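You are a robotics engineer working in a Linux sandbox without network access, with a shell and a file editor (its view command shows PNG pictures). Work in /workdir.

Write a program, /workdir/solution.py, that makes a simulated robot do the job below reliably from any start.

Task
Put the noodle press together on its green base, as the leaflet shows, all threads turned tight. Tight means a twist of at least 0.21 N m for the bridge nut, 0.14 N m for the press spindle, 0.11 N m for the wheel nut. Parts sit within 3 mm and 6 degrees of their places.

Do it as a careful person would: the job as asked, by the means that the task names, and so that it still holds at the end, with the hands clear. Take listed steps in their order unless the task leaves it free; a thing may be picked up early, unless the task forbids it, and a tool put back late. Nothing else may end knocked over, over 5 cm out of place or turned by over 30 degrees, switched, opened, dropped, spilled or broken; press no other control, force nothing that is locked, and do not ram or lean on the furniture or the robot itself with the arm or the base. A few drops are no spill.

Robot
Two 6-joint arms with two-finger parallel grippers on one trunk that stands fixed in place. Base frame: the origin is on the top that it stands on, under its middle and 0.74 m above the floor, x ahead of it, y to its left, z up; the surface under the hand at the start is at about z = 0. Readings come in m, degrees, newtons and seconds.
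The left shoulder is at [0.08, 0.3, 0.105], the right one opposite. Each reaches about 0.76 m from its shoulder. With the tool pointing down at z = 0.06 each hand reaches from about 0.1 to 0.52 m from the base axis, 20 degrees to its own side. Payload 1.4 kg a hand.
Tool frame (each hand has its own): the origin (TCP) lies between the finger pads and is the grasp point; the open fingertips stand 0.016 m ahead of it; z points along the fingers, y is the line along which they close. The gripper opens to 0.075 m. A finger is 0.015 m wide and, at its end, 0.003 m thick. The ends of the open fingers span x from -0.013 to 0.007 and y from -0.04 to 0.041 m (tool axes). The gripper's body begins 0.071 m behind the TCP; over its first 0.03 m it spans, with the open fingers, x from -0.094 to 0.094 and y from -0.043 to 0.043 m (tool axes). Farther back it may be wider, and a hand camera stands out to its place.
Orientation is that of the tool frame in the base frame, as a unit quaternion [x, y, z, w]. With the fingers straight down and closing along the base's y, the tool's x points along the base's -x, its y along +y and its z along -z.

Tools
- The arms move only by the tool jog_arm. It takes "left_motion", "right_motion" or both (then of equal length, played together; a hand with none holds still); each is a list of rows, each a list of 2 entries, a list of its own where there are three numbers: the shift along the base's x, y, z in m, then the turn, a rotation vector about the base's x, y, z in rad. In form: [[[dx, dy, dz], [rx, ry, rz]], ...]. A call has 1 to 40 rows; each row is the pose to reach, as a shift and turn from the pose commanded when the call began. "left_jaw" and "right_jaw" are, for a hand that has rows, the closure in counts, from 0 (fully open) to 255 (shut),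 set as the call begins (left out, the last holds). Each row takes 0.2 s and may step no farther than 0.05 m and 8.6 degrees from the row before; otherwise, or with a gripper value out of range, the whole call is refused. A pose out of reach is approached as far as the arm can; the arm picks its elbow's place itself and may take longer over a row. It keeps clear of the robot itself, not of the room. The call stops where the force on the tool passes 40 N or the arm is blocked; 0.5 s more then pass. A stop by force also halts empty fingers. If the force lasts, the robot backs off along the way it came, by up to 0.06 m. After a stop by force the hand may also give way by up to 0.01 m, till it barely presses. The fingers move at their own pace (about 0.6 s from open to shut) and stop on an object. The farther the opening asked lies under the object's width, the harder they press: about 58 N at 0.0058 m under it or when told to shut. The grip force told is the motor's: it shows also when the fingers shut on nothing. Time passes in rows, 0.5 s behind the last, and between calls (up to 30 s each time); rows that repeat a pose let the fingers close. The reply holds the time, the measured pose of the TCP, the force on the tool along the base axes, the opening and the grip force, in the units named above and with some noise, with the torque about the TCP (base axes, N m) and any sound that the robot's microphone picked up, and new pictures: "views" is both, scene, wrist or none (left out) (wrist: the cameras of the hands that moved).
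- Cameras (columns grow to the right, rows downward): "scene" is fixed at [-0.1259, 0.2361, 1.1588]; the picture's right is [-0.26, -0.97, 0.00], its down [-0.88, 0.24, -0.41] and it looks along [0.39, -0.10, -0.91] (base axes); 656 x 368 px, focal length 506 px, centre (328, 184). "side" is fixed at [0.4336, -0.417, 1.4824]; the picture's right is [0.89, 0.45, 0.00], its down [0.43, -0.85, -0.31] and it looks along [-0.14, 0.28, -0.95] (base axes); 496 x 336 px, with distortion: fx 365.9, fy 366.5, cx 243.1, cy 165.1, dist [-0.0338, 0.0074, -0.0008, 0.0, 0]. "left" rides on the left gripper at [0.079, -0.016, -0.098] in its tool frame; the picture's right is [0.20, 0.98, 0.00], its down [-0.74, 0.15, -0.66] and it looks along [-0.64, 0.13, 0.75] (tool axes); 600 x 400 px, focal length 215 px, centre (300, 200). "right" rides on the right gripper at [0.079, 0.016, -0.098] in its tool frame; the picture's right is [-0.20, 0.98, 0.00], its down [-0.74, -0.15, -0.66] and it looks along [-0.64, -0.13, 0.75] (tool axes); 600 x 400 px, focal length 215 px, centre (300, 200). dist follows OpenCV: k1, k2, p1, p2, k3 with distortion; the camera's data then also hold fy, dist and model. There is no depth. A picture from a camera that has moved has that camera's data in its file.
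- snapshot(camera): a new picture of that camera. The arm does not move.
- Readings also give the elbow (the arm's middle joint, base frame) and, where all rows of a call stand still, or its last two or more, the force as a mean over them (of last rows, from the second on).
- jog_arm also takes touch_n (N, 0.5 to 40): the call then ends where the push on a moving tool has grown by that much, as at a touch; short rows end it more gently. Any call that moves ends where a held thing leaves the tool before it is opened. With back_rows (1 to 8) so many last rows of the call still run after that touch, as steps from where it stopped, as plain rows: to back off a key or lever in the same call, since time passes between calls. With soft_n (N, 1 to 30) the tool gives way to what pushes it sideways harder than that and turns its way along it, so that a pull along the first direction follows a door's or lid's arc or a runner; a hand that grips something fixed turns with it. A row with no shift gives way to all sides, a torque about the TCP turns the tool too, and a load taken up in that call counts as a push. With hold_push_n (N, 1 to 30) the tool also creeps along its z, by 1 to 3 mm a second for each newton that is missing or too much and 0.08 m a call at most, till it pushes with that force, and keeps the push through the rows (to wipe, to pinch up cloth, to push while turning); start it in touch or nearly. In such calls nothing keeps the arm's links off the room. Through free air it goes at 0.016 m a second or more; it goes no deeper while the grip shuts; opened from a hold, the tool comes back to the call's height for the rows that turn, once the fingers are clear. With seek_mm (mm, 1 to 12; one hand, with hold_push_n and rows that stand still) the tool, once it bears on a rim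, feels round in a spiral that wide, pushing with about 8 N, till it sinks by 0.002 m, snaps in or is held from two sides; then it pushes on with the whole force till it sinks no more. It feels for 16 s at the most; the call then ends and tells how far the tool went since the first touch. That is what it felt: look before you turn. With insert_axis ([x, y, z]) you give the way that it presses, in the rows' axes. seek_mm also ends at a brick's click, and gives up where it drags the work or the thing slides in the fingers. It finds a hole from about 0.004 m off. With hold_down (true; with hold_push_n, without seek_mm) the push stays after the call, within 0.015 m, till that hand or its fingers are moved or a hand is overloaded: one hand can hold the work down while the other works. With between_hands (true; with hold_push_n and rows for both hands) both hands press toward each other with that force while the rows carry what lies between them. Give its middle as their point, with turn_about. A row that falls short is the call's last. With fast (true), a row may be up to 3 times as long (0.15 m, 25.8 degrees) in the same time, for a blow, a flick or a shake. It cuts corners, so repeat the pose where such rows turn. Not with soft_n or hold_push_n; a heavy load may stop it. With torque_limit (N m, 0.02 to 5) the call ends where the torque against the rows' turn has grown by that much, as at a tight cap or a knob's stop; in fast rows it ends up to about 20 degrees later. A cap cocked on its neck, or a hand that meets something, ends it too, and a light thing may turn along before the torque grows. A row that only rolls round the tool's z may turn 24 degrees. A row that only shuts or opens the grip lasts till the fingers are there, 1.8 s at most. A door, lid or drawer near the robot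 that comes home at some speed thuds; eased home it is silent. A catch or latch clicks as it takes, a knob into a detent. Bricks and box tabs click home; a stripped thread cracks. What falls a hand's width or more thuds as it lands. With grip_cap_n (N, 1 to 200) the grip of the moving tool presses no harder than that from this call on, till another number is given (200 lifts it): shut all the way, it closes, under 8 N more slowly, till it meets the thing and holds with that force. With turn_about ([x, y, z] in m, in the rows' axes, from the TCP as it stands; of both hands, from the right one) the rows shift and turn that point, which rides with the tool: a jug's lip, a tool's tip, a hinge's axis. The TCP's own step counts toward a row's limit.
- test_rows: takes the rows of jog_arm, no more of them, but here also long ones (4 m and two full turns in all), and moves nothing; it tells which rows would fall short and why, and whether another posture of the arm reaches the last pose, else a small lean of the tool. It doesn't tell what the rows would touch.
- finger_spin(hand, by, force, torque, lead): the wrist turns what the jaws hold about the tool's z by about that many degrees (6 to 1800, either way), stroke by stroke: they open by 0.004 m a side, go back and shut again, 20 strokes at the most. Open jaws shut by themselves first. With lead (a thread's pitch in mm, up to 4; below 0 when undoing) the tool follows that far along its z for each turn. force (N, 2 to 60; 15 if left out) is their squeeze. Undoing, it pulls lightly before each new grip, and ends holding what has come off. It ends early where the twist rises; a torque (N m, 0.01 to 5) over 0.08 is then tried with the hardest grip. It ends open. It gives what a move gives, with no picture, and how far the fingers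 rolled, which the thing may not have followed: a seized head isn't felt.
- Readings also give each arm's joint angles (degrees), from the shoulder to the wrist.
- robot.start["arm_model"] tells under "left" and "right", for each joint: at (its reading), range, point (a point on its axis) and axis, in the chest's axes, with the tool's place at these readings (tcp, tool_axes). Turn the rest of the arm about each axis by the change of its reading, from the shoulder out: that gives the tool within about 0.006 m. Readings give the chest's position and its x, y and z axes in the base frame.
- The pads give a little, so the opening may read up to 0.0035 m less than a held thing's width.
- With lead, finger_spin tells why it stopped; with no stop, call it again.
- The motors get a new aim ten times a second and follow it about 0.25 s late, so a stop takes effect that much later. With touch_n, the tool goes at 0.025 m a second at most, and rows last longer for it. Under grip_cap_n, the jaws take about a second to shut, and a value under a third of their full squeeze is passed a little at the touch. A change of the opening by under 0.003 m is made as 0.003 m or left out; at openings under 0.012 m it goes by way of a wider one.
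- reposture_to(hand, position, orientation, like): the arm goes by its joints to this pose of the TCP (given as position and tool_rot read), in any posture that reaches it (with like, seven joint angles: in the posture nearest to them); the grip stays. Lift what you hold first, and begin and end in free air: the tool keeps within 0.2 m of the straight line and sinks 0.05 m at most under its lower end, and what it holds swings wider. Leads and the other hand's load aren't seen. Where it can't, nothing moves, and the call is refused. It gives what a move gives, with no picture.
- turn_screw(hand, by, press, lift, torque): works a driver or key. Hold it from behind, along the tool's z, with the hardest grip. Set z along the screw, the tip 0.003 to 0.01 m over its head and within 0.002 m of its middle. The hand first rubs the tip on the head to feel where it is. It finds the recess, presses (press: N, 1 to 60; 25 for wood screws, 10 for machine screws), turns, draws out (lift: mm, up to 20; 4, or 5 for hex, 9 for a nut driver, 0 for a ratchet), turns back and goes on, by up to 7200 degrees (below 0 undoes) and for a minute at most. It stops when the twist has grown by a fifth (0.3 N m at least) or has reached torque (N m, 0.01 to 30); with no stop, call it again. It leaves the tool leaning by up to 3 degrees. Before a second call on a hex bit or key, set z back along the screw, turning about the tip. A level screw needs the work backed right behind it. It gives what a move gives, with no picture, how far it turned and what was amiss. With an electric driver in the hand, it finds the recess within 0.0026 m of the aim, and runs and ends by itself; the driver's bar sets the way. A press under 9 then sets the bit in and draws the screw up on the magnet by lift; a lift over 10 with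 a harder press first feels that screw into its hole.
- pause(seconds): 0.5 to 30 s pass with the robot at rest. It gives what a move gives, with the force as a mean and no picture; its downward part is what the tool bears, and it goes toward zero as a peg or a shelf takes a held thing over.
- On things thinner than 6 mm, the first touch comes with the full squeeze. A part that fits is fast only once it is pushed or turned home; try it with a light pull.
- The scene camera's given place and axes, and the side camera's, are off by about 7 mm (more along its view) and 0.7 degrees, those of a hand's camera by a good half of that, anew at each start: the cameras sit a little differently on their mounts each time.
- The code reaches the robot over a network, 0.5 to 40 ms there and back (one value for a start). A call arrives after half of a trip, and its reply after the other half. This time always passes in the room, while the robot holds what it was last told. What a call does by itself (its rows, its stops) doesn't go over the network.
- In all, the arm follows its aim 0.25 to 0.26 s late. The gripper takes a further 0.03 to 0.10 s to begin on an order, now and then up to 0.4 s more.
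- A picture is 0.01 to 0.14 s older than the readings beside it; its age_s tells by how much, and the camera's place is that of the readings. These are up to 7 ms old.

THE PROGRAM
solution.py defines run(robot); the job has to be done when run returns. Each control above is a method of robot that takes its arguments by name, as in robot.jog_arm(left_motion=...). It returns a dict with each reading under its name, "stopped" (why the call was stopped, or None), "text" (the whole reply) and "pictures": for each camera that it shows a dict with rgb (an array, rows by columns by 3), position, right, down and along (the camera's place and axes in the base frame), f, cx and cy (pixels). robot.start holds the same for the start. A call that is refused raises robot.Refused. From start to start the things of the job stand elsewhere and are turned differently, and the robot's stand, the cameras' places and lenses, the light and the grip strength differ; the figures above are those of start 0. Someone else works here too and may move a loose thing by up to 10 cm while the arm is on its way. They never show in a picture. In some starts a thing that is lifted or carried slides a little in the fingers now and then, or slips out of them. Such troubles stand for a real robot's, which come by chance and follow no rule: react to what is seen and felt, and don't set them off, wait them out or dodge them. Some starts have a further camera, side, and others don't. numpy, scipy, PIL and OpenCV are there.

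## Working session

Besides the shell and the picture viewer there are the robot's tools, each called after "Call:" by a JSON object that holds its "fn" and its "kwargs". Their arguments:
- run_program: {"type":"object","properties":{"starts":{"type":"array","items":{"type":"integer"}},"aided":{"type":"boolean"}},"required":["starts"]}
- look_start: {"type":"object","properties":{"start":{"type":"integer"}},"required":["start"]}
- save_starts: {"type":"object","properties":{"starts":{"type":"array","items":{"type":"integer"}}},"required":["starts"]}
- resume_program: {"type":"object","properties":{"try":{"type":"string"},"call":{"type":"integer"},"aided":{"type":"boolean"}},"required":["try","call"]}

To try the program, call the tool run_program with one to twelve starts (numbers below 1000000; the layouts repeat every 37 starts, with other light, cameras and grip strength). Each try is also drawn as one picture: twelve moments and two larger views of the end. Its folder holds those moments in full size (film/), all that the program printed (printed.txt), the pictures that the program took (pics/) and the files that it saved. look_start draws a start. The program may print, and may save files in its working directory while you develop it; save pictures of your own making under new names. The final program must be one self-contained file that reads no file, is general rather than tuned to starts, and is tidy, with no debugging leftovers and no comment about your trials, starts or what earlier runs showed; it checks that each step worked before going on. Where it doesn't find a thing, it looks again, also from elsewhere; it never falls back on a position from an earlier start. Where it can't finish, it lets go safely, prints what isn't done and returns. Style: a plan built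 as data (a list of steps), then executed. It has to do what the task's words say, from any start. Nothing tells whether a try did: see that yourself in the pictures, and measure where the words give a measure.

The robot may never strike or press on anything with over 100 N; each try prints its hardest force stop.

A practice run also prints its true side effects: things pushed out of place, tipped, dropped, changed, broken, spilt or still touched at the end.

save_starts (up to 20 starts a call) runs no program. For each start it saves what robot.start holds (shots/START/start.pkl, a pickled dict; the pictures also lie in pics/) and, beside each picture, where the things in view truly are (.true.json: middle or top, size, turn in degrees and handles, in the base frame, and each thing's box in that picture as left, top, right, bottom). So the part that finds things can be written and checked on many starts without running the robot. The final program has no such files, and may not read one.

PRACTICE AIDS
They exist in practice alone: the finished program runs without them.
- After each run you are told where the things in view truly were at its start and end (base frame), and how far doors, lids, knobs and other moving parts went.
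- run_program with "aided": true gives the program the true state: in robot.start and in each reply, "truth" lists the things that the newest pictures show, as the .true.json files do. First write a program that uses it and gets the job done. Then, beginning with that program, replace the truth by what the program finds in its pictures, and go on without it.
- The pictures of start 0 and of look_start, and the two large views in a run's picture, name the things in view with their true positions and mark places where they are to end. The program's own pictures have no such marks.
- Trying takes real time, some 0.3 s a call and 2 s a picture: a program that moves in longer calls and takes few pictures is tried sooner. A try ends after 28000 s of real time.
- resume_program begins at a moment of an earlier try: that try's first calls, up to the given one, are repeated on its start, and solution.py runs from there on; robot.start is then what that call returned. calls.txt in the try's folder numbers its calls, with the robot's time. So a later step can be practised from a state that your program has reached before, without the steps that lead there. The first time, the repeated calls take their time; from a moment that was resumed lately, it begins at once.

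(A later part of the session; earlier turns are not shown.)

```bash
cd /workdir; cat src/00_head.py src/20_shapes.py; cat dev/exp.py dev/devsol.py dev/harness.py
```

```text
"""Assembles the noodle press on its green base.

The hand cameras find the parts and, from the same pictures, calibrate the arms.  Each step
of PLAN is then planned (hand, grip, way), carried out and checked by sight and by feel.
"""
import re
from collections import namedtuple
from contextlib import contextmanager, suppress
from dataclasses import dataclass
from functools import lru_cache, partial
from itertools import compress, product

import cv2
import numpy as np
from scipy.linalg import cho_factor, cho_solve
from scipy.ndimage import gaussian_filter, gaussian_filter1d, maximum_filter1d
from scipy.spatial.transform import Rotation

MM = 0.001
DEG = np.pi / 180
UP = np.array([0.0, 0.0, 1.0])


# ---------------------------------------------------------------- the things

Piece = namedtuple("Piece", "colour x half radius low high bevel bore")


def tube(colour, radius, low, high, bevel=0.8, bore=0.0, x=0.0):
    """A round piece about the z axis; sizes in mm."""
    return Piece(colour, x * MM, None, radius * MM, low * MM, high * MM, bevel * MM, bore * MM)


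def slab(colour, half_x, half_y, low, high, bevel=0.8, x=0.0):
    return Piece(colour, x * MM, (half_x * MM, half_y * MM), 0.0, low * MM, high * MM, bevel * MM, 0.0)


def holes(height):
    """The mouths of the two holes for the rods."""
    return [tube("hole", 4.85, height, height + 0.1, 0, x=x) for x in (ROD_X, -ROD_X)]


ROD_X = 82.3
SHAPES = {
    "base": [slab("green", 109.6, 69.5, 4, 17.6, 2.5), tube("green", 56, 16, 22, bore=53),
             tube("steel", 3.95, 18, 211.5, 2, x=ROD_X), tube("steel", 3.95, 18, 211.5, 2, x=-ROD_X)],
    "drip pan": [tube("rim", 51.9, 0, 16, bore=49.5)],
    "noodle sieve": [tube("rim", 47.5, 0, 25.5, bore=44.9)],
    "short pillar": [tube("dark", 11.62, 0, 54.8, 0.5)],
    "tall pillar": [tube("dark", 11.62, 0, 99.6, 0.5)],
    "barrel yoke": [slab("green", 96.95, 14.95, 0, 9.4, 0.2), tube("green", 34.7, 0, 10, 0.5, bore=21),
                    tube("green", 32.6, 8, 15.8, 1.4, bore=28), *holes(9.45)],
    "noodle die": [tube("brass", 27.4, 0, 13.7, 1.3)],
    "dough barrel": [tube("brass", 23.9, 0, 15, 1.2), tube("brass", 25.25, 12, 58, 0.2), tube("brass", 27.2, 54, 60, 0.3)],
    "wooden plunger": [tube("wood", 20.25, 0, 78.5, 1.4)],
    "thrust pad": [tube("brass", 9.6, 0, 17.6, 1.5)],
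    "press bridge": [slab("green", 96.95, 14.95, 0, 13.4, 0.2), tube("brass", 13.1, 12.8, 23.5, 0.5), *holes(13.45)],
    "bridge nut": [tube("brass", 14, 0, 19.9, 1.9)],
    "press spindle": [tube("steel", 4.8, 0, 32), tube("steel", 12.9, 29.5, 49, 1.3), tube("steel", 6.8, 47, 57.5),
                      tube("steel", 2.9, 56, 71)],
    "hand wheel": [tube("red", 45.5, 0, 11.6, 4.3, bore=36)],
    "wheel nut": [tube("dark", 11.8, 0, 15.8, 2.3)],
    "wooden block": [tube("wood", 27.7, 0, 36, 0.5)],
    "leaflet": [slab("", 152, 215, -5, 3, x=150), slab("", 60, 215, -160, 0, x=80)],
    "wall": [slab("", 50, 900, 0, 900, x=520)],
    "foot plate": [slab("", 37, 101, 0, 18)],
    "mast foot": [tube("", 57, 0, 90)],
}


def colour_of(kind):
    """The main colour of a kind; things without one are only obstacles."""
    return SHAPES[kind][0].colour


# Outline of the left gripper as its camera sees it (tool frame, mm; the right one is its mirror
# image).  The key tells which way a line slides as the jaws open.
GRIPPER_OUTLINE = {
    1: [[(-27.9, 20.6, -70.2), (7.4, 22.4, -69.55), (8.2, 21.5, -50.6), (8.3, 6.2, -15.1), (7.8, 1.6, 13.0)],
        [(6.9, -0.4, 13.5), (-5.9, -1.2, 9.7), (-50.0, 1.2, -42.2)],
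        [(8.1, -24.0, -65.1), (7.7, -34.0, -65.2)], [(4.0, -35.5, -65.8), (-8.0, -35.5, -65.8)]],
    -1: [[(7.8, -1.6, 13.0), (8.3, -6.2, -15.1), (8.3, -23.3, -56.1), (8.3, -23.3, -63.7), (-24.0, -23.1, -63.8)],
         [(-50.0, -1.2, -42.2), (-5.9, 1.2, 9.7), (6.9, 0.4, 13.5)]],
    0: [[(0.6, -3.0, -71.55), (0.8, -26.0, -71.6)]],
}
# Convex blocks of the gripper that hide things from its camera: (slide, corners).
FINGER = np.array([(8.3, 23.3, -70), (8.3, 23.3, -53), (8, 1.6, 13.5), (7, 0, 13.5), (-6, -1, 10), (-70, 0, -66),
                   (8.3, 0, -70), (-70, 23, -70)])
GRIPPER_BLOCKS = [(1, FINGER), (-1, FINGER * [1, -1, 1]),
                  (1, np.array([(x, y, z) for x in (-25, 8.3) for y in (-35.5, 23) for z in (-72, -65)])),
                  (0, np.array([(x, y, z) for x in (-80, 0.8) for y in (-42, 42) for z in (-105, -71.5)]))]


def on_gripper(hand, points, slide, opening):
    """Points of the tables above in the tool's frame."""
    return (np.asarray(points) * MM + [0, slide * opening / 2, 0]) * [1, SIDE[hand], 1]


def gripper_contour(hand, opening):
    """Points on the gripper's outline and the outline's direction there."""
    points, tangents = [], []
    for slide, lines in GRIPPER_OUTLINE.items():
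        for line in lines:
            corners = on_gripper(hand, line, slide, opening)
            for a, b in zip(corners, corners[1:]):
                for share in np.linspace(0.15, 0.85, int(np.clip(length(b - a) / 0.003, 4, 12))):
                    points.append(a + share * (b - a))
                    tangents.append(unit(b - a) * SIDE[hand])
    return np.array(points), np.array(tangents)


def upright_edges(piece, eye):
    """Where a piece's sides turn away from the eye: a point inside the bevel, and the normal."""
    if piece.half:
        for corner in np.array([(1, 1, 0), (1, -1, 0), (-1, 1, 0), (-1, -1, 0)]):
            core = corner * (np.r_[piece.half, 0] - piece.bevel)
            if np.prod(((eye - core) * corner)[:2]) < 0:
                yield core, unit(corner * np.abs(eye - core)[[1, 0, 2]])
    elif length(eye) > 1.1 * piece.radius:
        for sign in (1, -1):
            normal = turn(2, sign * np.arccos(piece.radius / length(eye)))[:3, :3] @ unit(eye)
            yield normal * (piece.radius - piece.bevel), normal


def piece_contour(piece, eye, spacing):
    """Points on a piece's outline as seen from the eye, and the surface normals there."""
    bevel, centre = piece.bevel, np.array([piece.x, 0, 0])
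    if piece.half:
        rim, outward = [], []
        for axis in (0, 1):
            along = piece.half[1 - axis] - 2 * bevel
            for sign in (1, -1):
                side = np.zeros((int(np.clip(2 * along / spacing, 3, 30)), 3))
                outward.append(side + sign * np.eye(3)[axis])
                side[:, axis] = sign * (piece.half[axis] - bevel)
                side[:, 1 - axis] = np.linspace(-along, along, len(side) + 2)[1:-1]
                rim.append(side)
        rim, outward = np.vstack(rim), np.vstack(outward)
    else:
        angles = np.linspace(0, 2 * np.pi, int(np.clip(2 * np.pi * piece.radius / spacing, 12, 64)), endpoint=False)
        outward = np.c_[np.cos(angles), np.sin(angles), 0 * angles]
        rim = centre + outward * (piece.radius - bevel)
        if piece.colour in ("rim", "hole"):
            return centre + outward * (piece.radius + (piece.bore or piece.radius)) / 2 + piece.high * UP, outward
    points, normals = [], []
    for height, face in ((piece.high - bevel, UP), (piece.low + bevel, -UP)):
        core = rim + height * UP
        sideways, upward = ((eye - core) * outward).sum(1), (eye - core) @ face
        on = sideways * upward < 0
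        points.append(core[on])
        normals.append(unit(np.abs(upward[on, None]) * outward[on] + np.abs(sideways[on, None]) * face))
    count = int(np.clip((piece.high - piece.low) * length(unit(eye - centre)[:2]) / spacing, 1, 30))
    heights = np.linspace(piece.low + bevel, piece.high - bevel, 2 * count + 1)[1::2]
    for core, normal in upright_edges(piece, (eye - centre) * [1, 1, 0]):
        points.append(centre + core + heights[:, None] * UP)
        normals.append(np.tile(normal, (count, 1)))
    normals = np.vstack(normals)
    return np.vstack(points) + bevel * normals, normals


def piece_entry(piece, eye, points):
    """Where rays from the eye (0) through the points (1) enter the piece; inf where they miss."""
    rays = points - eye
    rays = np.where(np.abs(rays) < 1e-9, 1e-9, rays)
    bounds = [(2, piece.low, piece.high)]
    if piece.half:
        bounds += [(0, piece.x - piece.half[0], piece.x + piece.half[0]), (1, -piece.half[1], piece.half[1])]
        enter, leave = np.zeros(len(rays)), np.full(len(rays), np.inf)
    else:
        start = eye[:2] - [piece.x, 0]
        a, b = (rays[:, :2] ** 2).sum(1), rays[:, :2] @ start
        root = np.sqrt(np.maximum(b * b - a * (start @ start - piece.radius**2), 0))
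        enter, leave = np.maximum((-b - root) / a, 0), (-b + root) / a
    for axis, low, high in bounds:
        first, second = (low - eye[axis]) / rays[:, axis], (high - eye[axis]) / rays[:, axis]
        enter = np.maximum(enter, np.minimum(first, second))
        leave = np.minimum(leave, np.maximum(first, second))
    return np.where(enter < leave, enter, np.inf)


def piece_distance(piece, points):
    """Signed distance of points from a piece."""
    if piece.half:
        gaps = [np.abs(points[..., 0] - piece.x) - piece.half[0], np.abs(points[..., 1]) - piece.half[1]]
    else:
        out = np.hypot(points[..., 0] - piece.x, points[..., 1])
        gaps = [np.maximum(out - piece.radius, piece.bore - out) if piece.bore else out - piece.radius]
    gaps = np.stack(gaps + [np.maximum(points[..., 2] - piece.high, piece.low - points[..., 2])])
    return np.sqrt((np.maximum(gaps, 0) ** 2).sum(0)) + np.minimum(gaps.max(0), 0)


def height_of(kind):
    return max(piece.high for piece in SHAPES[kind])


@lru_cache(None)
def bounding_ball(kind):
    top = height_of(kind)
    wide = max(abs(piece.x) + (np.hypot(*piece.half) if piece.half else piece.radius) for piece in SHAPES[kind])
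    return UP * top / 2, np.hypot(wide, top / 2)


def middle_of(kind, pose):
    return carry(pose, bounding_ball(kind)[0][None])[..., 0, :]


def ball_row(start, end, radius, count):
    return np.c_[np.linspace(start, end, count), np.linspace(*np.broadcast_to(radius, 2), count)] * MM


# The robot as balls (x, y, z, radius), by link.
LINK_BALLS = {
    1: ball_row((0, 0, 40), (0, 0, 264), (42, 52), 6),
    2: np.vstack([ball_row((20, 0, 50), (245, 0, 60), (42, 40), 7)]),
    3: np.vstack([ball_row((35, 0, 35), (74, 0, 70), 38, 3), ball_row((74, 0, 35), (74, 0, 0), 36, 2)]),
}
PALM_BALLS = np.vstack([ball_row((-44, 0, -135), (-44, 0, -108), 36, 2), ball_row((-85, -32, -62), (-85, 32, -62), 10, 4)]
                       + [ball_row((x, -30, -84), (x, 30, -84), 15, 4) for x in (-80, -57, -33, -10)])
CAMERA_BALLS = np.vstack([ball_row((-10, -6, -125), (70, -16, -108), 8, 8), [[0.084, -0.017, -0.104, 0.017]]])
FINGER_BALLS = np.vstack([ball_row((4, 2, 11), (4, 3, -16), (4, 4.5), 5), ball_row((-5, 2, 9), (-21, 3, -14), (4, 5), 5),
                          ball_row((1, 6, -27), (-3, 11, -60), (7, 13), 4),
                          ball_row((-28, 6, -26), (-56, 11, -62), (7, 12), 4),
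                          ball_row((-9, 3, -13), (-28, 11, -60), (5, 13), 4)])
HAND_HULL = np.array([(-40, 0, -100, 75), (-15, 0, -35, 65), (70, 0, -105, 45)]) * MM
MAST_BALLS = np.vstack([ball_row((0, 0, 15), (0, 0, 70), (55, 45), 2), ball_row((0, 0, 120), (-40, 0, 600), (45, 110), 7)])


def hand_balls(hand, opening):
    """The gripper and its camera as balls in the tool's frame; the fingers come last."""
    finger = FINGER_BALLS + [0, opening / 2, 0, 0]
    return np.vstack([PALM_BALLS, CAMERA_BALLS * [1, SIDE[hand], 1, 1], finger, finger * [1, -1, 1, 1]])


def place_balls(pose, balls):
    centres = carry(pose, balls[:, :3])
    return np.concatenate([centres, np.broadcast_to(balls[:, 3:], centres.shape[:-1] + (1,))], -1)


def arm_balls(links):
    return np.concatenate([place_balls(links[i], balls) for i, balls in LINK_BALLS.items()], -2)


def foot_balls(hand):
    x, y, _ = arm_root(hand) / MM
    return ball_row((x, y, 20), (x + 15, y, 105), 52, 3)


from harness import *
@guarded
def whole(robot):
    trace();lib.run(Rec(robot));note('END')
def first(n):
  @guarded
  def run(robot):
    trace();del lib.PLAN[n:];lib.run(Rec(robot));note('END')
  return run
def drop(job,thing,rnd,to):
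    arm=job.arms[thing.holder];w=job.world
    q1=mirrored(arm.hand,PARK);way=arm.space().way(arm.aim,arm.joints(Berth(arm,thing,to.copy,.03,False).tool(0.2)))
    q=np.vstack([paced(arm.hand,np.linspace(a,b,40),0.8) for a,b in zip(way,way[1:])]);k=min(rnd.integers(0,6),len(q)-3)
    if k>0: arm.follow(q[:k])
    arm.held=None;at=w.pose(thing)[:3,3];arm.follow(q[k:k+3],opening=min(arm.opening+0.006,.075));w.lose(thing);note(job.robot.n,'DROPPED from',at.round(2))
def drops(table):
  @guarded
  def run(robot):
    trace();job=Job(Rec(robot));job.survey();s=int(os.getcwd().split('start')[-1]);w=job.world;rnd=np.random.default_rng(s)
    for i in table(s):
        step=PLAN[i]._replace(on='base');note('STEP',i,step.kind)
        C=[t for t in w.things if t.kind==step.kind];thing=C[rnd.integers(len(C))];job.wanted=thing;job.ruled_out=[];job.failed_grips=[];job.spent_spots=[];dropped=False
        for k in range(5):
            try:
                if not thing.holder: job.take(step,thing)
                if not dropped: dropped=True;drop(job,thing,rnd,job.seat_pose(step));job.find(thing);abs(w.pose(thing)[2,2])<.5 and rnd.random()<.5 and job.tow(thing,Chooser(w,thing).roll(w.pose(thing),job.allowed));job.take(step,thing)
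                note('TAKEN');job.set_down(job.arms[thing.holder]);note('RESULT',tr(job,step.kind));break
            except job.mishaps as t: note('TROUBLE',t)
        job.leave()
    note('END')
  return run
def again(table):
  @guarded
  def run(robot):
    s=int(os.getcwd().split('start')[-1]);d,n,a,b=table[s];job=resume(robot,f'{d}_start{s}',n)
    try:
        for step in PLAN[a:b]: job.do(step)
    except job.mishaps as t: note('Stopped',t)
    job.leave();note('END')
  return run
def clumsy(p):
  @guarded
  def run(robot):
    trace();rnd=np.random.default_rng(int(os.getcwd().split('start')[-1]));old=Arm.follow;oa=Arm.attach
    def attach(s,*a): oa(s,*a);s.doomed=rnd.random()<p
    def follow(s,q,pressing=False,push=0.0,opening=None,**o):
        if s.held and getattr(s,'doomed',0) and len(q)>12 and not pressing:
            s.doomed=False;k=min(int(14*rnd.random()**1.4),len(q)-4);thing=s.held
            if k: old(s,q[:k])
            s.held=None;at=s.world.pose(thing)[:3,3];old(s,q[k:k+3],opening=min(s.opening+0.006,.075));s.world.lose(thing);note(s.robot.n,'DROPPED from',at.round(2));raise Trouble('test drop')
        return old(s,q,pressing,push,opening,**o)
    Arm.attach=attach;Arm.follow=follow;lib.run(Rec(robot));note('END')
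  return run
def jam(more):
  @guarded
  def run(robot):
    job=resume(robot,'043_start120',101);w=job.world;step=PLAN[2];w.note(robot.start)
    for a in job.arms.values(): a.aim=a.q;a.reply=robot.start
    t=min([t for t in w.things if t.kind==step.kind],key=lambda t:length(w.pose(t)[:2,3]-[.484,.016]));arm=job.arms['right'];arm.hold=HOLDS[t.kind][2]
    w.put(t,arm.pose@inverse(arm.hold.pose),spread_of(2,2));arm.attach(t,np.eye(4));job.wanted=job.focus=t
    b=Berth(arm,t,partial(job.seat_pose,step),(step.entry-step.seat)*MM,False,slide=0.04);b.yaw+=b.swung;say(b,'begin');note(b.rest,six(step_between(arm.pose,b.tool(0))),(arm.q/DEG).round())
    wrap_method(Berth,'shove',lambda b,r,u:(say(b,'shove %.0f'%(u*1e3)),note('   ',six(step_between(arm.pose,b.tool(0))),(arm.q/DEG).round(),(arm.aim/DEG).round(),arm.read('torque'))))
    more(job,b);job.look(*job.arms.values());note('END')
  return run
def shoved(n):
  @guarded
  def run(robot):
    trace();del lib.PLAN[n:];rnd=np.random.default_rng(int(os.getcwd().split('start')[-1]));old=Job.fit
    def fit(s,step,thing,attempt):
        w=s.world;b=w.the('base');true=w.pose(b)
        if attempt==0 and rnd.random()<.6:
            size=rnd.uniform(8,20)*MM;a=rnd.uniform(0,6.3)
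            M=true@shift(-.082)@turn(2,rnd.choice([-1,1])*size/.164)@shift(.082)@inverse(true) if rnd.random()<.6 else shift(size*np.cos(a),size*np.sin(a))
            for t in w.things:
                if t is b or t.fitted: t.anchor=M@t.anchor
            note('SHOVED',mm(size))
        old(s,step,thing,attempt)
    Job.fit=fit;lib.run(Rec(robot));note('END')
  return run
import sys; sys.path.insert(0,'/workdir/dev')
from exp import *
run = whole
import pickle, sys, os, time, io, traceback
import lib
from lib import *
np.set_printoptions(suppress=True,linewidth=200)
Job.wanted=None;Job.views=[]
class Rec:
    def __init__(s,robot,n=0): s.robot=robot;s.n=n;s.log=[];s.start=robot.start;s.Refused=robot.Refused;s.truth=robot.start.get('truth');s.last=robot.start
    def __getattr__(s,name):
        if name.startswith('__'): raise AttributeError(name)
        def call(**k):
            t=time.time();r=getattr(s.robot,name)(**k);s.n+=1;r['wall']=(t,time.time()-t)
            if r.get('pictures') and 'truth' in r: s.truth=r['truth']
            if 'time' in r: s.last=r
            if name=='jog_arm' and extra(r) and not r['pictures']: note(s.n,'!!',extra(r)[:200])
            with open('log.pkl','ab') as f: pickle.dump((s.n,name,k,{a:b for a,b in r.items() if a!='pictures'}),f)
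            return r
        return call
class P(pickle.Pickler):
    def persistent_id(s,o): return 'robot' if isinstance(o,Rec) or (isinstance(o,type) and o.__name__=='Refused') else None
class U(pickle.Unpickler):
    robot=None
    def persistent_load(s,i): return s.robot
def dump(o,f):
    with open(f,'wb') as g: P(g).dump(o)
def undump(f,robot=None):
    u=U(open(f,'rb'));u.robot=robot;return u.load()
def readlog(d):
    f=open(f'/workdir/runs/{d}/log.pkl','rb');o=[]
    while True:
        try:o.append(pickle.load(f))
        except EOFError: return o
def note(*a):
    with open('notes.txt','a') as f: print(*a,file=f)
def mm(v): return (np.asarray(v)*1000).round(1)
def six(s): return np.r_[s[:3]*1000,s[3:]/DEG].round(1)
def slim(v):
    import copy
    u=copy.copy(v);u.white=np.float32(v.raw.reshape(-1,3).max(0)/v.rgb.reshape(-1,3).max(0));u.rgb=u.open=None;return u
def fat(w,v):
    v.develop(v.white);v.mask_gripper(w.mount(v.camera) if v.camera in SIDE else None);return v
def dumpviews(s,views,name):
    k=s.world.kept,getattr(s,'views',[]);s.world.kept=s.views=[];dump((s,[slim(v) for v in views]),name);s.world.kept,s.views=k
def loadviews(f):
    j,V=undump(f);return j,[fat(j.world,v) for v in V]
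def wrap_method(cls,name,after=None,before=None):
    old=getattr(cls,name)
    def new(s,*a,**k):
        if before: before(s,*a)
        r=old(s,*a,**k)
        if after: after(s,r,*a)
        return r
    setattr(cls,name,new)
def say(b,tag):
    arm=b.arm;r=arm.reply;h=arm.hand
    note(arm.robot.n,tag,mm(b.offset),round(b.swung/DEG),r[h+'_force'],r[h+'_torque'][2],mm(r[h+'_gripper_width']),r[h+'_finger_force'])
def tilt(hold): return round(np.degrees(np.arccos(-hold.pose[2,2]))*-np.sign(hold.pose[2,0]+1e-9))
def trace():
    lib.print=lambda *a:note('TROUBLE',*a)
    old=Job.study
    def study(s,views):
        n=s.robot.n;dumpviews(s,views,f'look{n:04d}.pkl');f=getattr(s,'focus',None);b=f and s.world.local(f);A={t:(t.anchor,s.world.local(t)) for t in s.world.things}
        r=old(s,views);M=[(t.kind,mm((s.world.local(t)-A[t][1])[:2,3]).tolist()) for t in A if t is not f and length((s.world.local(t)-A[t][1])[:3,3])>0.006]
        note(n,'look',''.join(v.camera[0] for v in views),'sup %.2f'%r.get(f,-1),'base %.2f'%r.get(s.world.the('base'),-1),f and six(step_between(b,s.world.local(f))),'ALT' if f and A[f][0] is not f.anchor else '',*(['OTHERS',M] if M else []))
        return r
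    Job.study=study
    om=lib.map_table
    def mt(w,V):
        j=Job.__new__(Job);j.world=w;dumpviews(j,V,'survey.pkl');return om(w,V)
    lib.map_table=mt
    wrap_method(Job,'survey',lambda s,r:(note('lost',[t.kind for t in s.world.things if t.lost]),save(s,'survey')))
    wrap_method(Job,'do',lambda s,r,step:(note('PLACED',step.kind,mm(middle_of(step.kind,s.world.pose(s.wanted))-middle_of(step.kind,s.place_of(step))),[t for t in tr(s,step.kind) if t[2][0]>0.01]),save(s,'done %d'%PLAN.index(step))),lambda s,step:note('STEP',PLAN.index(step),step.kind))
    for m in ('take','fit','screw'): wrap_method(Job,m,None,lambda s,step,thing,*a:setattr(s,'focus',thing))
    wrap_method(Job,'screw',None,lambda s,*a:save(s,'screw'))
    wrap_method(Job,'find',lambda s,r,t:note(s.robot.n,'FOUND',middle_of(t.kind,s.world.pose(t)).round(3),s.world.pose(t)[:3,2].round(2),tr(s,t.kind)),lambda s,t:(note(s.robot.n,'FIND'),save(s,'find')))
    wrap_method(Job,'pick',lambda s,r,t,x:save(s,'picked %.1f'%mm(s.arms[x.hand].opening)),lambda s,t,x:note(s.robot.n,'choose',x.hand,tilt(x.hold),'' if x.goal is None else x.goal[:2,3].round(2)))
    wrap_method(Berth,'insert',lambda b,r,*a:say(b,'inserted'))
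    off=lambda b,p:mm(middle_of(b.thing.kind,b.world.pose(b.thing))-middle_of(b.thing.kind,p))
    wrap_method(Berth,'centre',lambda b,r,p:note(b.arm.robot.n,'centred',b.was,off(b,p),b.arm.read('force')),lambda b,p:setattr(b,'was',off(b,p)))
    wrap_method(Berth,'key',lambda b,r:say(b,'keyed'))
    wrap_method(Berth,'start_thread',lambda b,r:say(b,'pulled'))
    wrap_method(Berth,'tighten',lambda b,r,*a:say(b,'TIGHT 0'),lambda b,*a:note('stroke',b.arm.hand,tilt(b.arm.hold),round(b.stroke/DEG)))
    wrap_method(Berth,'swing',lambda b,r,a,e,*x:a==0 and -e<b.stroke and note(b.arm.robot.n,'twist %.2f'%b.arm.read('torque')[2],b.arm.read('finger_force')))
    wrap_method(Berth,'feel',lambda b,r:say(b,'FELT %s'%mm(b.heights)),lambda b:say(b,'FEEL %s'%mm(b.heights)))
    wrap_method(Berth,'withdraw',lambda b,r:say(b,'WITHDRAWN %s'%r))
    wrap_method(Job,'tow',None,lambda s,t,x:note(s.robot.n,'TOW',x.hand,s.world.pose(t)[:2,3].round(3),x.goal[:2,3].round(3)))
    wrap_method(Job,'find_on_base',lambda s,r,st,t:note(s.robot.n,'ON BASE',not t.lost,t.fitted,s.world.pose(t)[:3,3].round(3),tr(s,t.kind)))
    omv=lib.mark_vote
    def mv(*a): r=omv(*a);note('vote %.1f'%r);return r
    lib.mark_vote=mv
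    ob=lib.follow_base
    def fb(w,*a): r=ob(w,*a);note('BASE SOUGHT',mm(r),w.pose(w.the('base'))[:2,3].round(3));return r
    lib.follow_base=fb
def save(job,tag):
    k=job.views;job.views=[];dump(job,f'state{job.robot.n:04d}.pkl');job.views=k;note(job.robot.n,'STATE',tag,'t=%.0f'%job.robot.last['time'])
def resume(robot,d,n):
    r=Rec(robot,n);job=undump(f'/workdir/runs/{d}/state{n:04d}.pkl',r);job.mishaps=Trouble,robot.Refused,ValueError;trace();return job
def tr(job,kind):
    return [(t['centre'],t['tilt'],t['foot_top_z'],t['yaw']) for t in (job.robot.truth or []) if t['name']==kind]
def extra(r):
    return ' | '.join(l for l in r['text'].split('\n') if not l.startswith(('time','left_','right_','chest','head pan','left joints','right joints','stops so far')))
def guarded(f):
    def run(robot):
        try: f(robot)
        except Exception: note(traceback.format_exc()[-900:])
    return run
```

```bash
cd /workdir; grep -n "" runs/047_start126/notes.txt | sed -n '/STEP 15/,$p' | cut -c1-220 | head -90; ls runs/047_start126 | grep -E "(look|state)(09[2-9]|1)" | tr '\n' ' '
```

```text
309:STEP 15 hand wheel
310:885 choose left 35 [0.34 0.24]
311:889 look l sup 0.82 base -1.00 [-0.4  0.9  0.   0.   0.  -1.9] ALT
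312:891 look l sup 0.92 base -1.00 [ 0.1  0.4 -0.1 -0.   0.1  0.6] ALT
313:897 look l sup 0.99 base -1.00 [-1.3  0.2  1.4 -1.2  0.5 -1. ] 
314:897 STATE picked 6.7 t=2098
315:900 look lr sup 0.95 base 0.41 [-0.1  0.1  0.3  0.  -0.2 -0.1] 
316:BASE SOUGHT 0.4 [ 0.36  -0.051]
317:904 look lr sup 0.97 base 0.33 [ 0.1  0.  -0.2  0.2  0.1  0.1] 
318:BASE SOUGHT 0.1 [ 0.36  -0.051]
319:915 look lr sup 0.94 base 0.34 [-0.8 -0.3  0.  -0.   0.  -1.7] ALT
320:916 choose right 42 
321:920 look r sup 0.80 base -1.00 [ 0.1 -0.6  0.  -0.  -0.   0. ] ALT
322:922 look r sup 0.88 base -1.00 [ 0.1 -0.1 -0.  -0.  -0.   1.4] ALT
323:927 look r sup 0.76 base -1.00 [-0.9 -0.2  0.   0.7 -0.6 -0.2] 
324:927 STATE picked 6.5 t=2156
325:928 !! heard: thud | stopped in row 12 (right hand): the held thing left the tool; the commanded pose is now the measured one
326:TROUBLE hand wheel: it slipped out of the fingers
327:928 FIND
328:928 STATE find t=2159
329:931 look l sup -1.00 base 0.76 [-0. -0. -0.  0. -0. -0.] 
330:934 look r sup -1.00 base 0.64 [ 0. -0. -0. -0. -0. -0.] 
331:969 look rrrrrrllllllss sup -1.00 base 0.85 [-0.   0.  -0.1 -0.   0.   0. ] 
332:TROUBLE hand wheel: it is nowhere to be seen
333:969 FIND
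334:969 STATE find t=2244
335:971 look l sup -1.00 base 0.78 [-0.  0.  0.  0. -0. -0.] 
336:974 look r sup -1.00 base 0.63 [ 0. -0. -0. -0. -0. -0.] 
337:1009 look rrrrrrllllllss sup -1.00 base 0.85 [-0.  0. -0. -0.  0.  0.] 
338:1009 FOUND [0.297 0.078 0.006] [ 0. -0.  1.] [([0.295, 0.08, 0.017], 165, [-0.005, 0.038], -4.0)]
339:1009 choose right 42 
340:1012 look r sup 0.16 base 0.31 [-0. -0. -0. -0. -0. -0.] 
341:TROUBLE hand wheel: it isn't where it was
342:1013 FIND
343:1013 STATE find t=2348
344:1016 look l sup -1.00 base 0.72 [-0. -0. -0. -0. -0.  0.] 
345:1019 look r sup -1.00 base 0.64 [-0.  0.  0.  0.  0.  0.] 
346:1054 look rrrrrrllllllss sup -1.00 base 0.83 [ 0. -0. -0. -0. -0.  0.] 
347:TROUBLE hand wheel: it is nowhere to be seen
348:1054 FIND
349:1054 STATE find t=2435
350:1056 look l sup -1.00 base 0.74 [-0. -0.  0.  0.  0.  0.] 
351:1059 look r sup -1.00 base 0.64 [-0.  0.  0.  0.  0.  0.] 
352:1094 look rrrrrrllllllss sup -1.00 base 0.84 [ 0. -0. -0. -0. -0. -0.] 
353:1094 FOUND [0.297 0.078 0.006] [-0. -0.  1.] [([0.295, 0.08, 0.017], 165, [-0.005, 0.038], -4.0)]
354:1094 choose right 42 
355:1097 look r sup 0.42 base 0.38 [ -0.1   0.4  -0.    0.    0.  -23.1] ALT
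356:TROUBLE hand wheel: it isn't where it was
357:1098 choose right 42 
358:1101 look r sup 0.60 base 0.30 [55.9 -9.8 -0.  -0.  -0.   7.1] ALT
359:TROUBLE hand wheel: it isn't where it was
360:1102 choose left 42 [0.34 0.16]
361:1106 look l sup -1.00 base 0.55 [-0.4 -0.1 -0.  -0.   0.   0. ] 
362:1108 look l sup 0.16 base -1.00 [-0. -0. -0. -0.  0.  0.] 
363:TROUBLE hand wheel: it isn't where it was
364:1109 FIND
365:1109 STATE find t=2560
366:1111 look l sup -1.00 base 0.57 [-0.  0.  0.  0.  0.  0.] 
367:1114 look r sup -1.00 base 0.76 [-0. -0. -0. -0.  0.  0.] 
368:1149 look rrrrrrllllllss sup -1.00 base 0.84 [ 0.1  0.1  0.   0.  -0.   0. ] 
369:1149 FOUND [0.297 0.079 0.006] [-0. -0.  1.] [([0.295, 0.08, 0.017], 165, [-0.005, 0.038], -4.0)]
370:1149 choose right 42 
371:1152 look r sup 0.35 base 0.14 [ -0.2   0.4  -0.    0.    0.  -29.5] ALT
372:TROUBLE hand wheel: it isn't where it was
373:1153 choose right 42 
374:1156 look r sup 0.33 base 0.27 [ 0.  -0.  -0.  -0.  -0.  12.3] ALT
375:TROUBLE hand wheel: it isn't where it was
376:1157 choose right 42 
377:1160 look r sup 0.54 base 0.48 [-0.   0.   0.   0.   0.  -1.3] ALT
378:1162 look r sup 0.39 base 0.33 [  0.2   0.1   0.    0.    0.  -10.9] ALT
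379:TROUBLE hand wheel: it isn't where it was
380:1163 choose right 42 
381:1166 look r sup 0.30 base 0.34 [ 0.  -0.  -0.   0.  -0.  11.4] ALT
382:TROUBLE hand wheel: it isn't where it was
383:1167 FIND
384:1167 STATE find t=2677
385:1170 look l sup -1.00 base 0.74 [-0.  0.  0.  0.  0.  0.] 
386:1173 look r sup -1.00 base 0.64 [ 0. -0. -0.  0.  0.  0.] 
387:1208 look rrrrrrllllllss sup -1.00 base 0.84 [ 0.  0.  0.  0. -0.  0.] 
388:TROUBLE hand wheel: it is nowhere to be seen
389:1208 FIND
390:1208 STATE find t=2765
391:1210 look l sup -1.00 base 0.72 [-0. -0.  0.  0.  0.  0.] 
392:1213 look r sup -1.00 base 0.64 [-0. -0. -0.  0.  0.  0.] 
393:1248 look rrrrrrllllllss sup -1.00 base 0.83 [ 0.  0. -0. -0. -0.  0.] 
394:1248 FOUND [0.297 0.079 0.006] [-0. -0.  1.] [([0.295, 0.08, 0.017], 165, [-0.005, 0.038], -4.0)]
395:1248 choose right 42 
396:1251 look r sup 0.17 base 0.28 [ 0. -0. -0. -0. -0.  0.] 
397:TROUBLE hand wheel: it isn't where it was
398:1252 FIND
look0920.pkl look0922.pkl look0927.pkl look0931.pkl look0934.pkl look0969.pkl look0971.pkl look0974.pkl look1009.pkl look1012.pkl look1016.pkl look1019.pkl look1054.pkl look1056.pkl look1059.pkl look1094.pkl look1097.pkl look1101.pkl look1106.pkl look1108.pkl look1111.pkl look1114.pkl look1149.pkl look1152.pkl look1156.pkl look1160.pkl look1162.pkl look1166.pkl look1170.pkl look1173.pkl look1208.pkl look1210.pkl look1213.pkl look1248.pkl look1251.pkl look1255.pkl look1258.pkl look1293.pkl look1295.pkl look1298.pkl look1333.pkl look1336.pkl look1338.pkl look1342.pkl look1345.pkl look1380.pkl state0927.pkl state0928.pkl state0969.pkl state1013.pkl state1054.pkl state1109.pkl state1167.pkl state1208.pkl state1252.pkl state1293.pkl state1339.pkl 
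```

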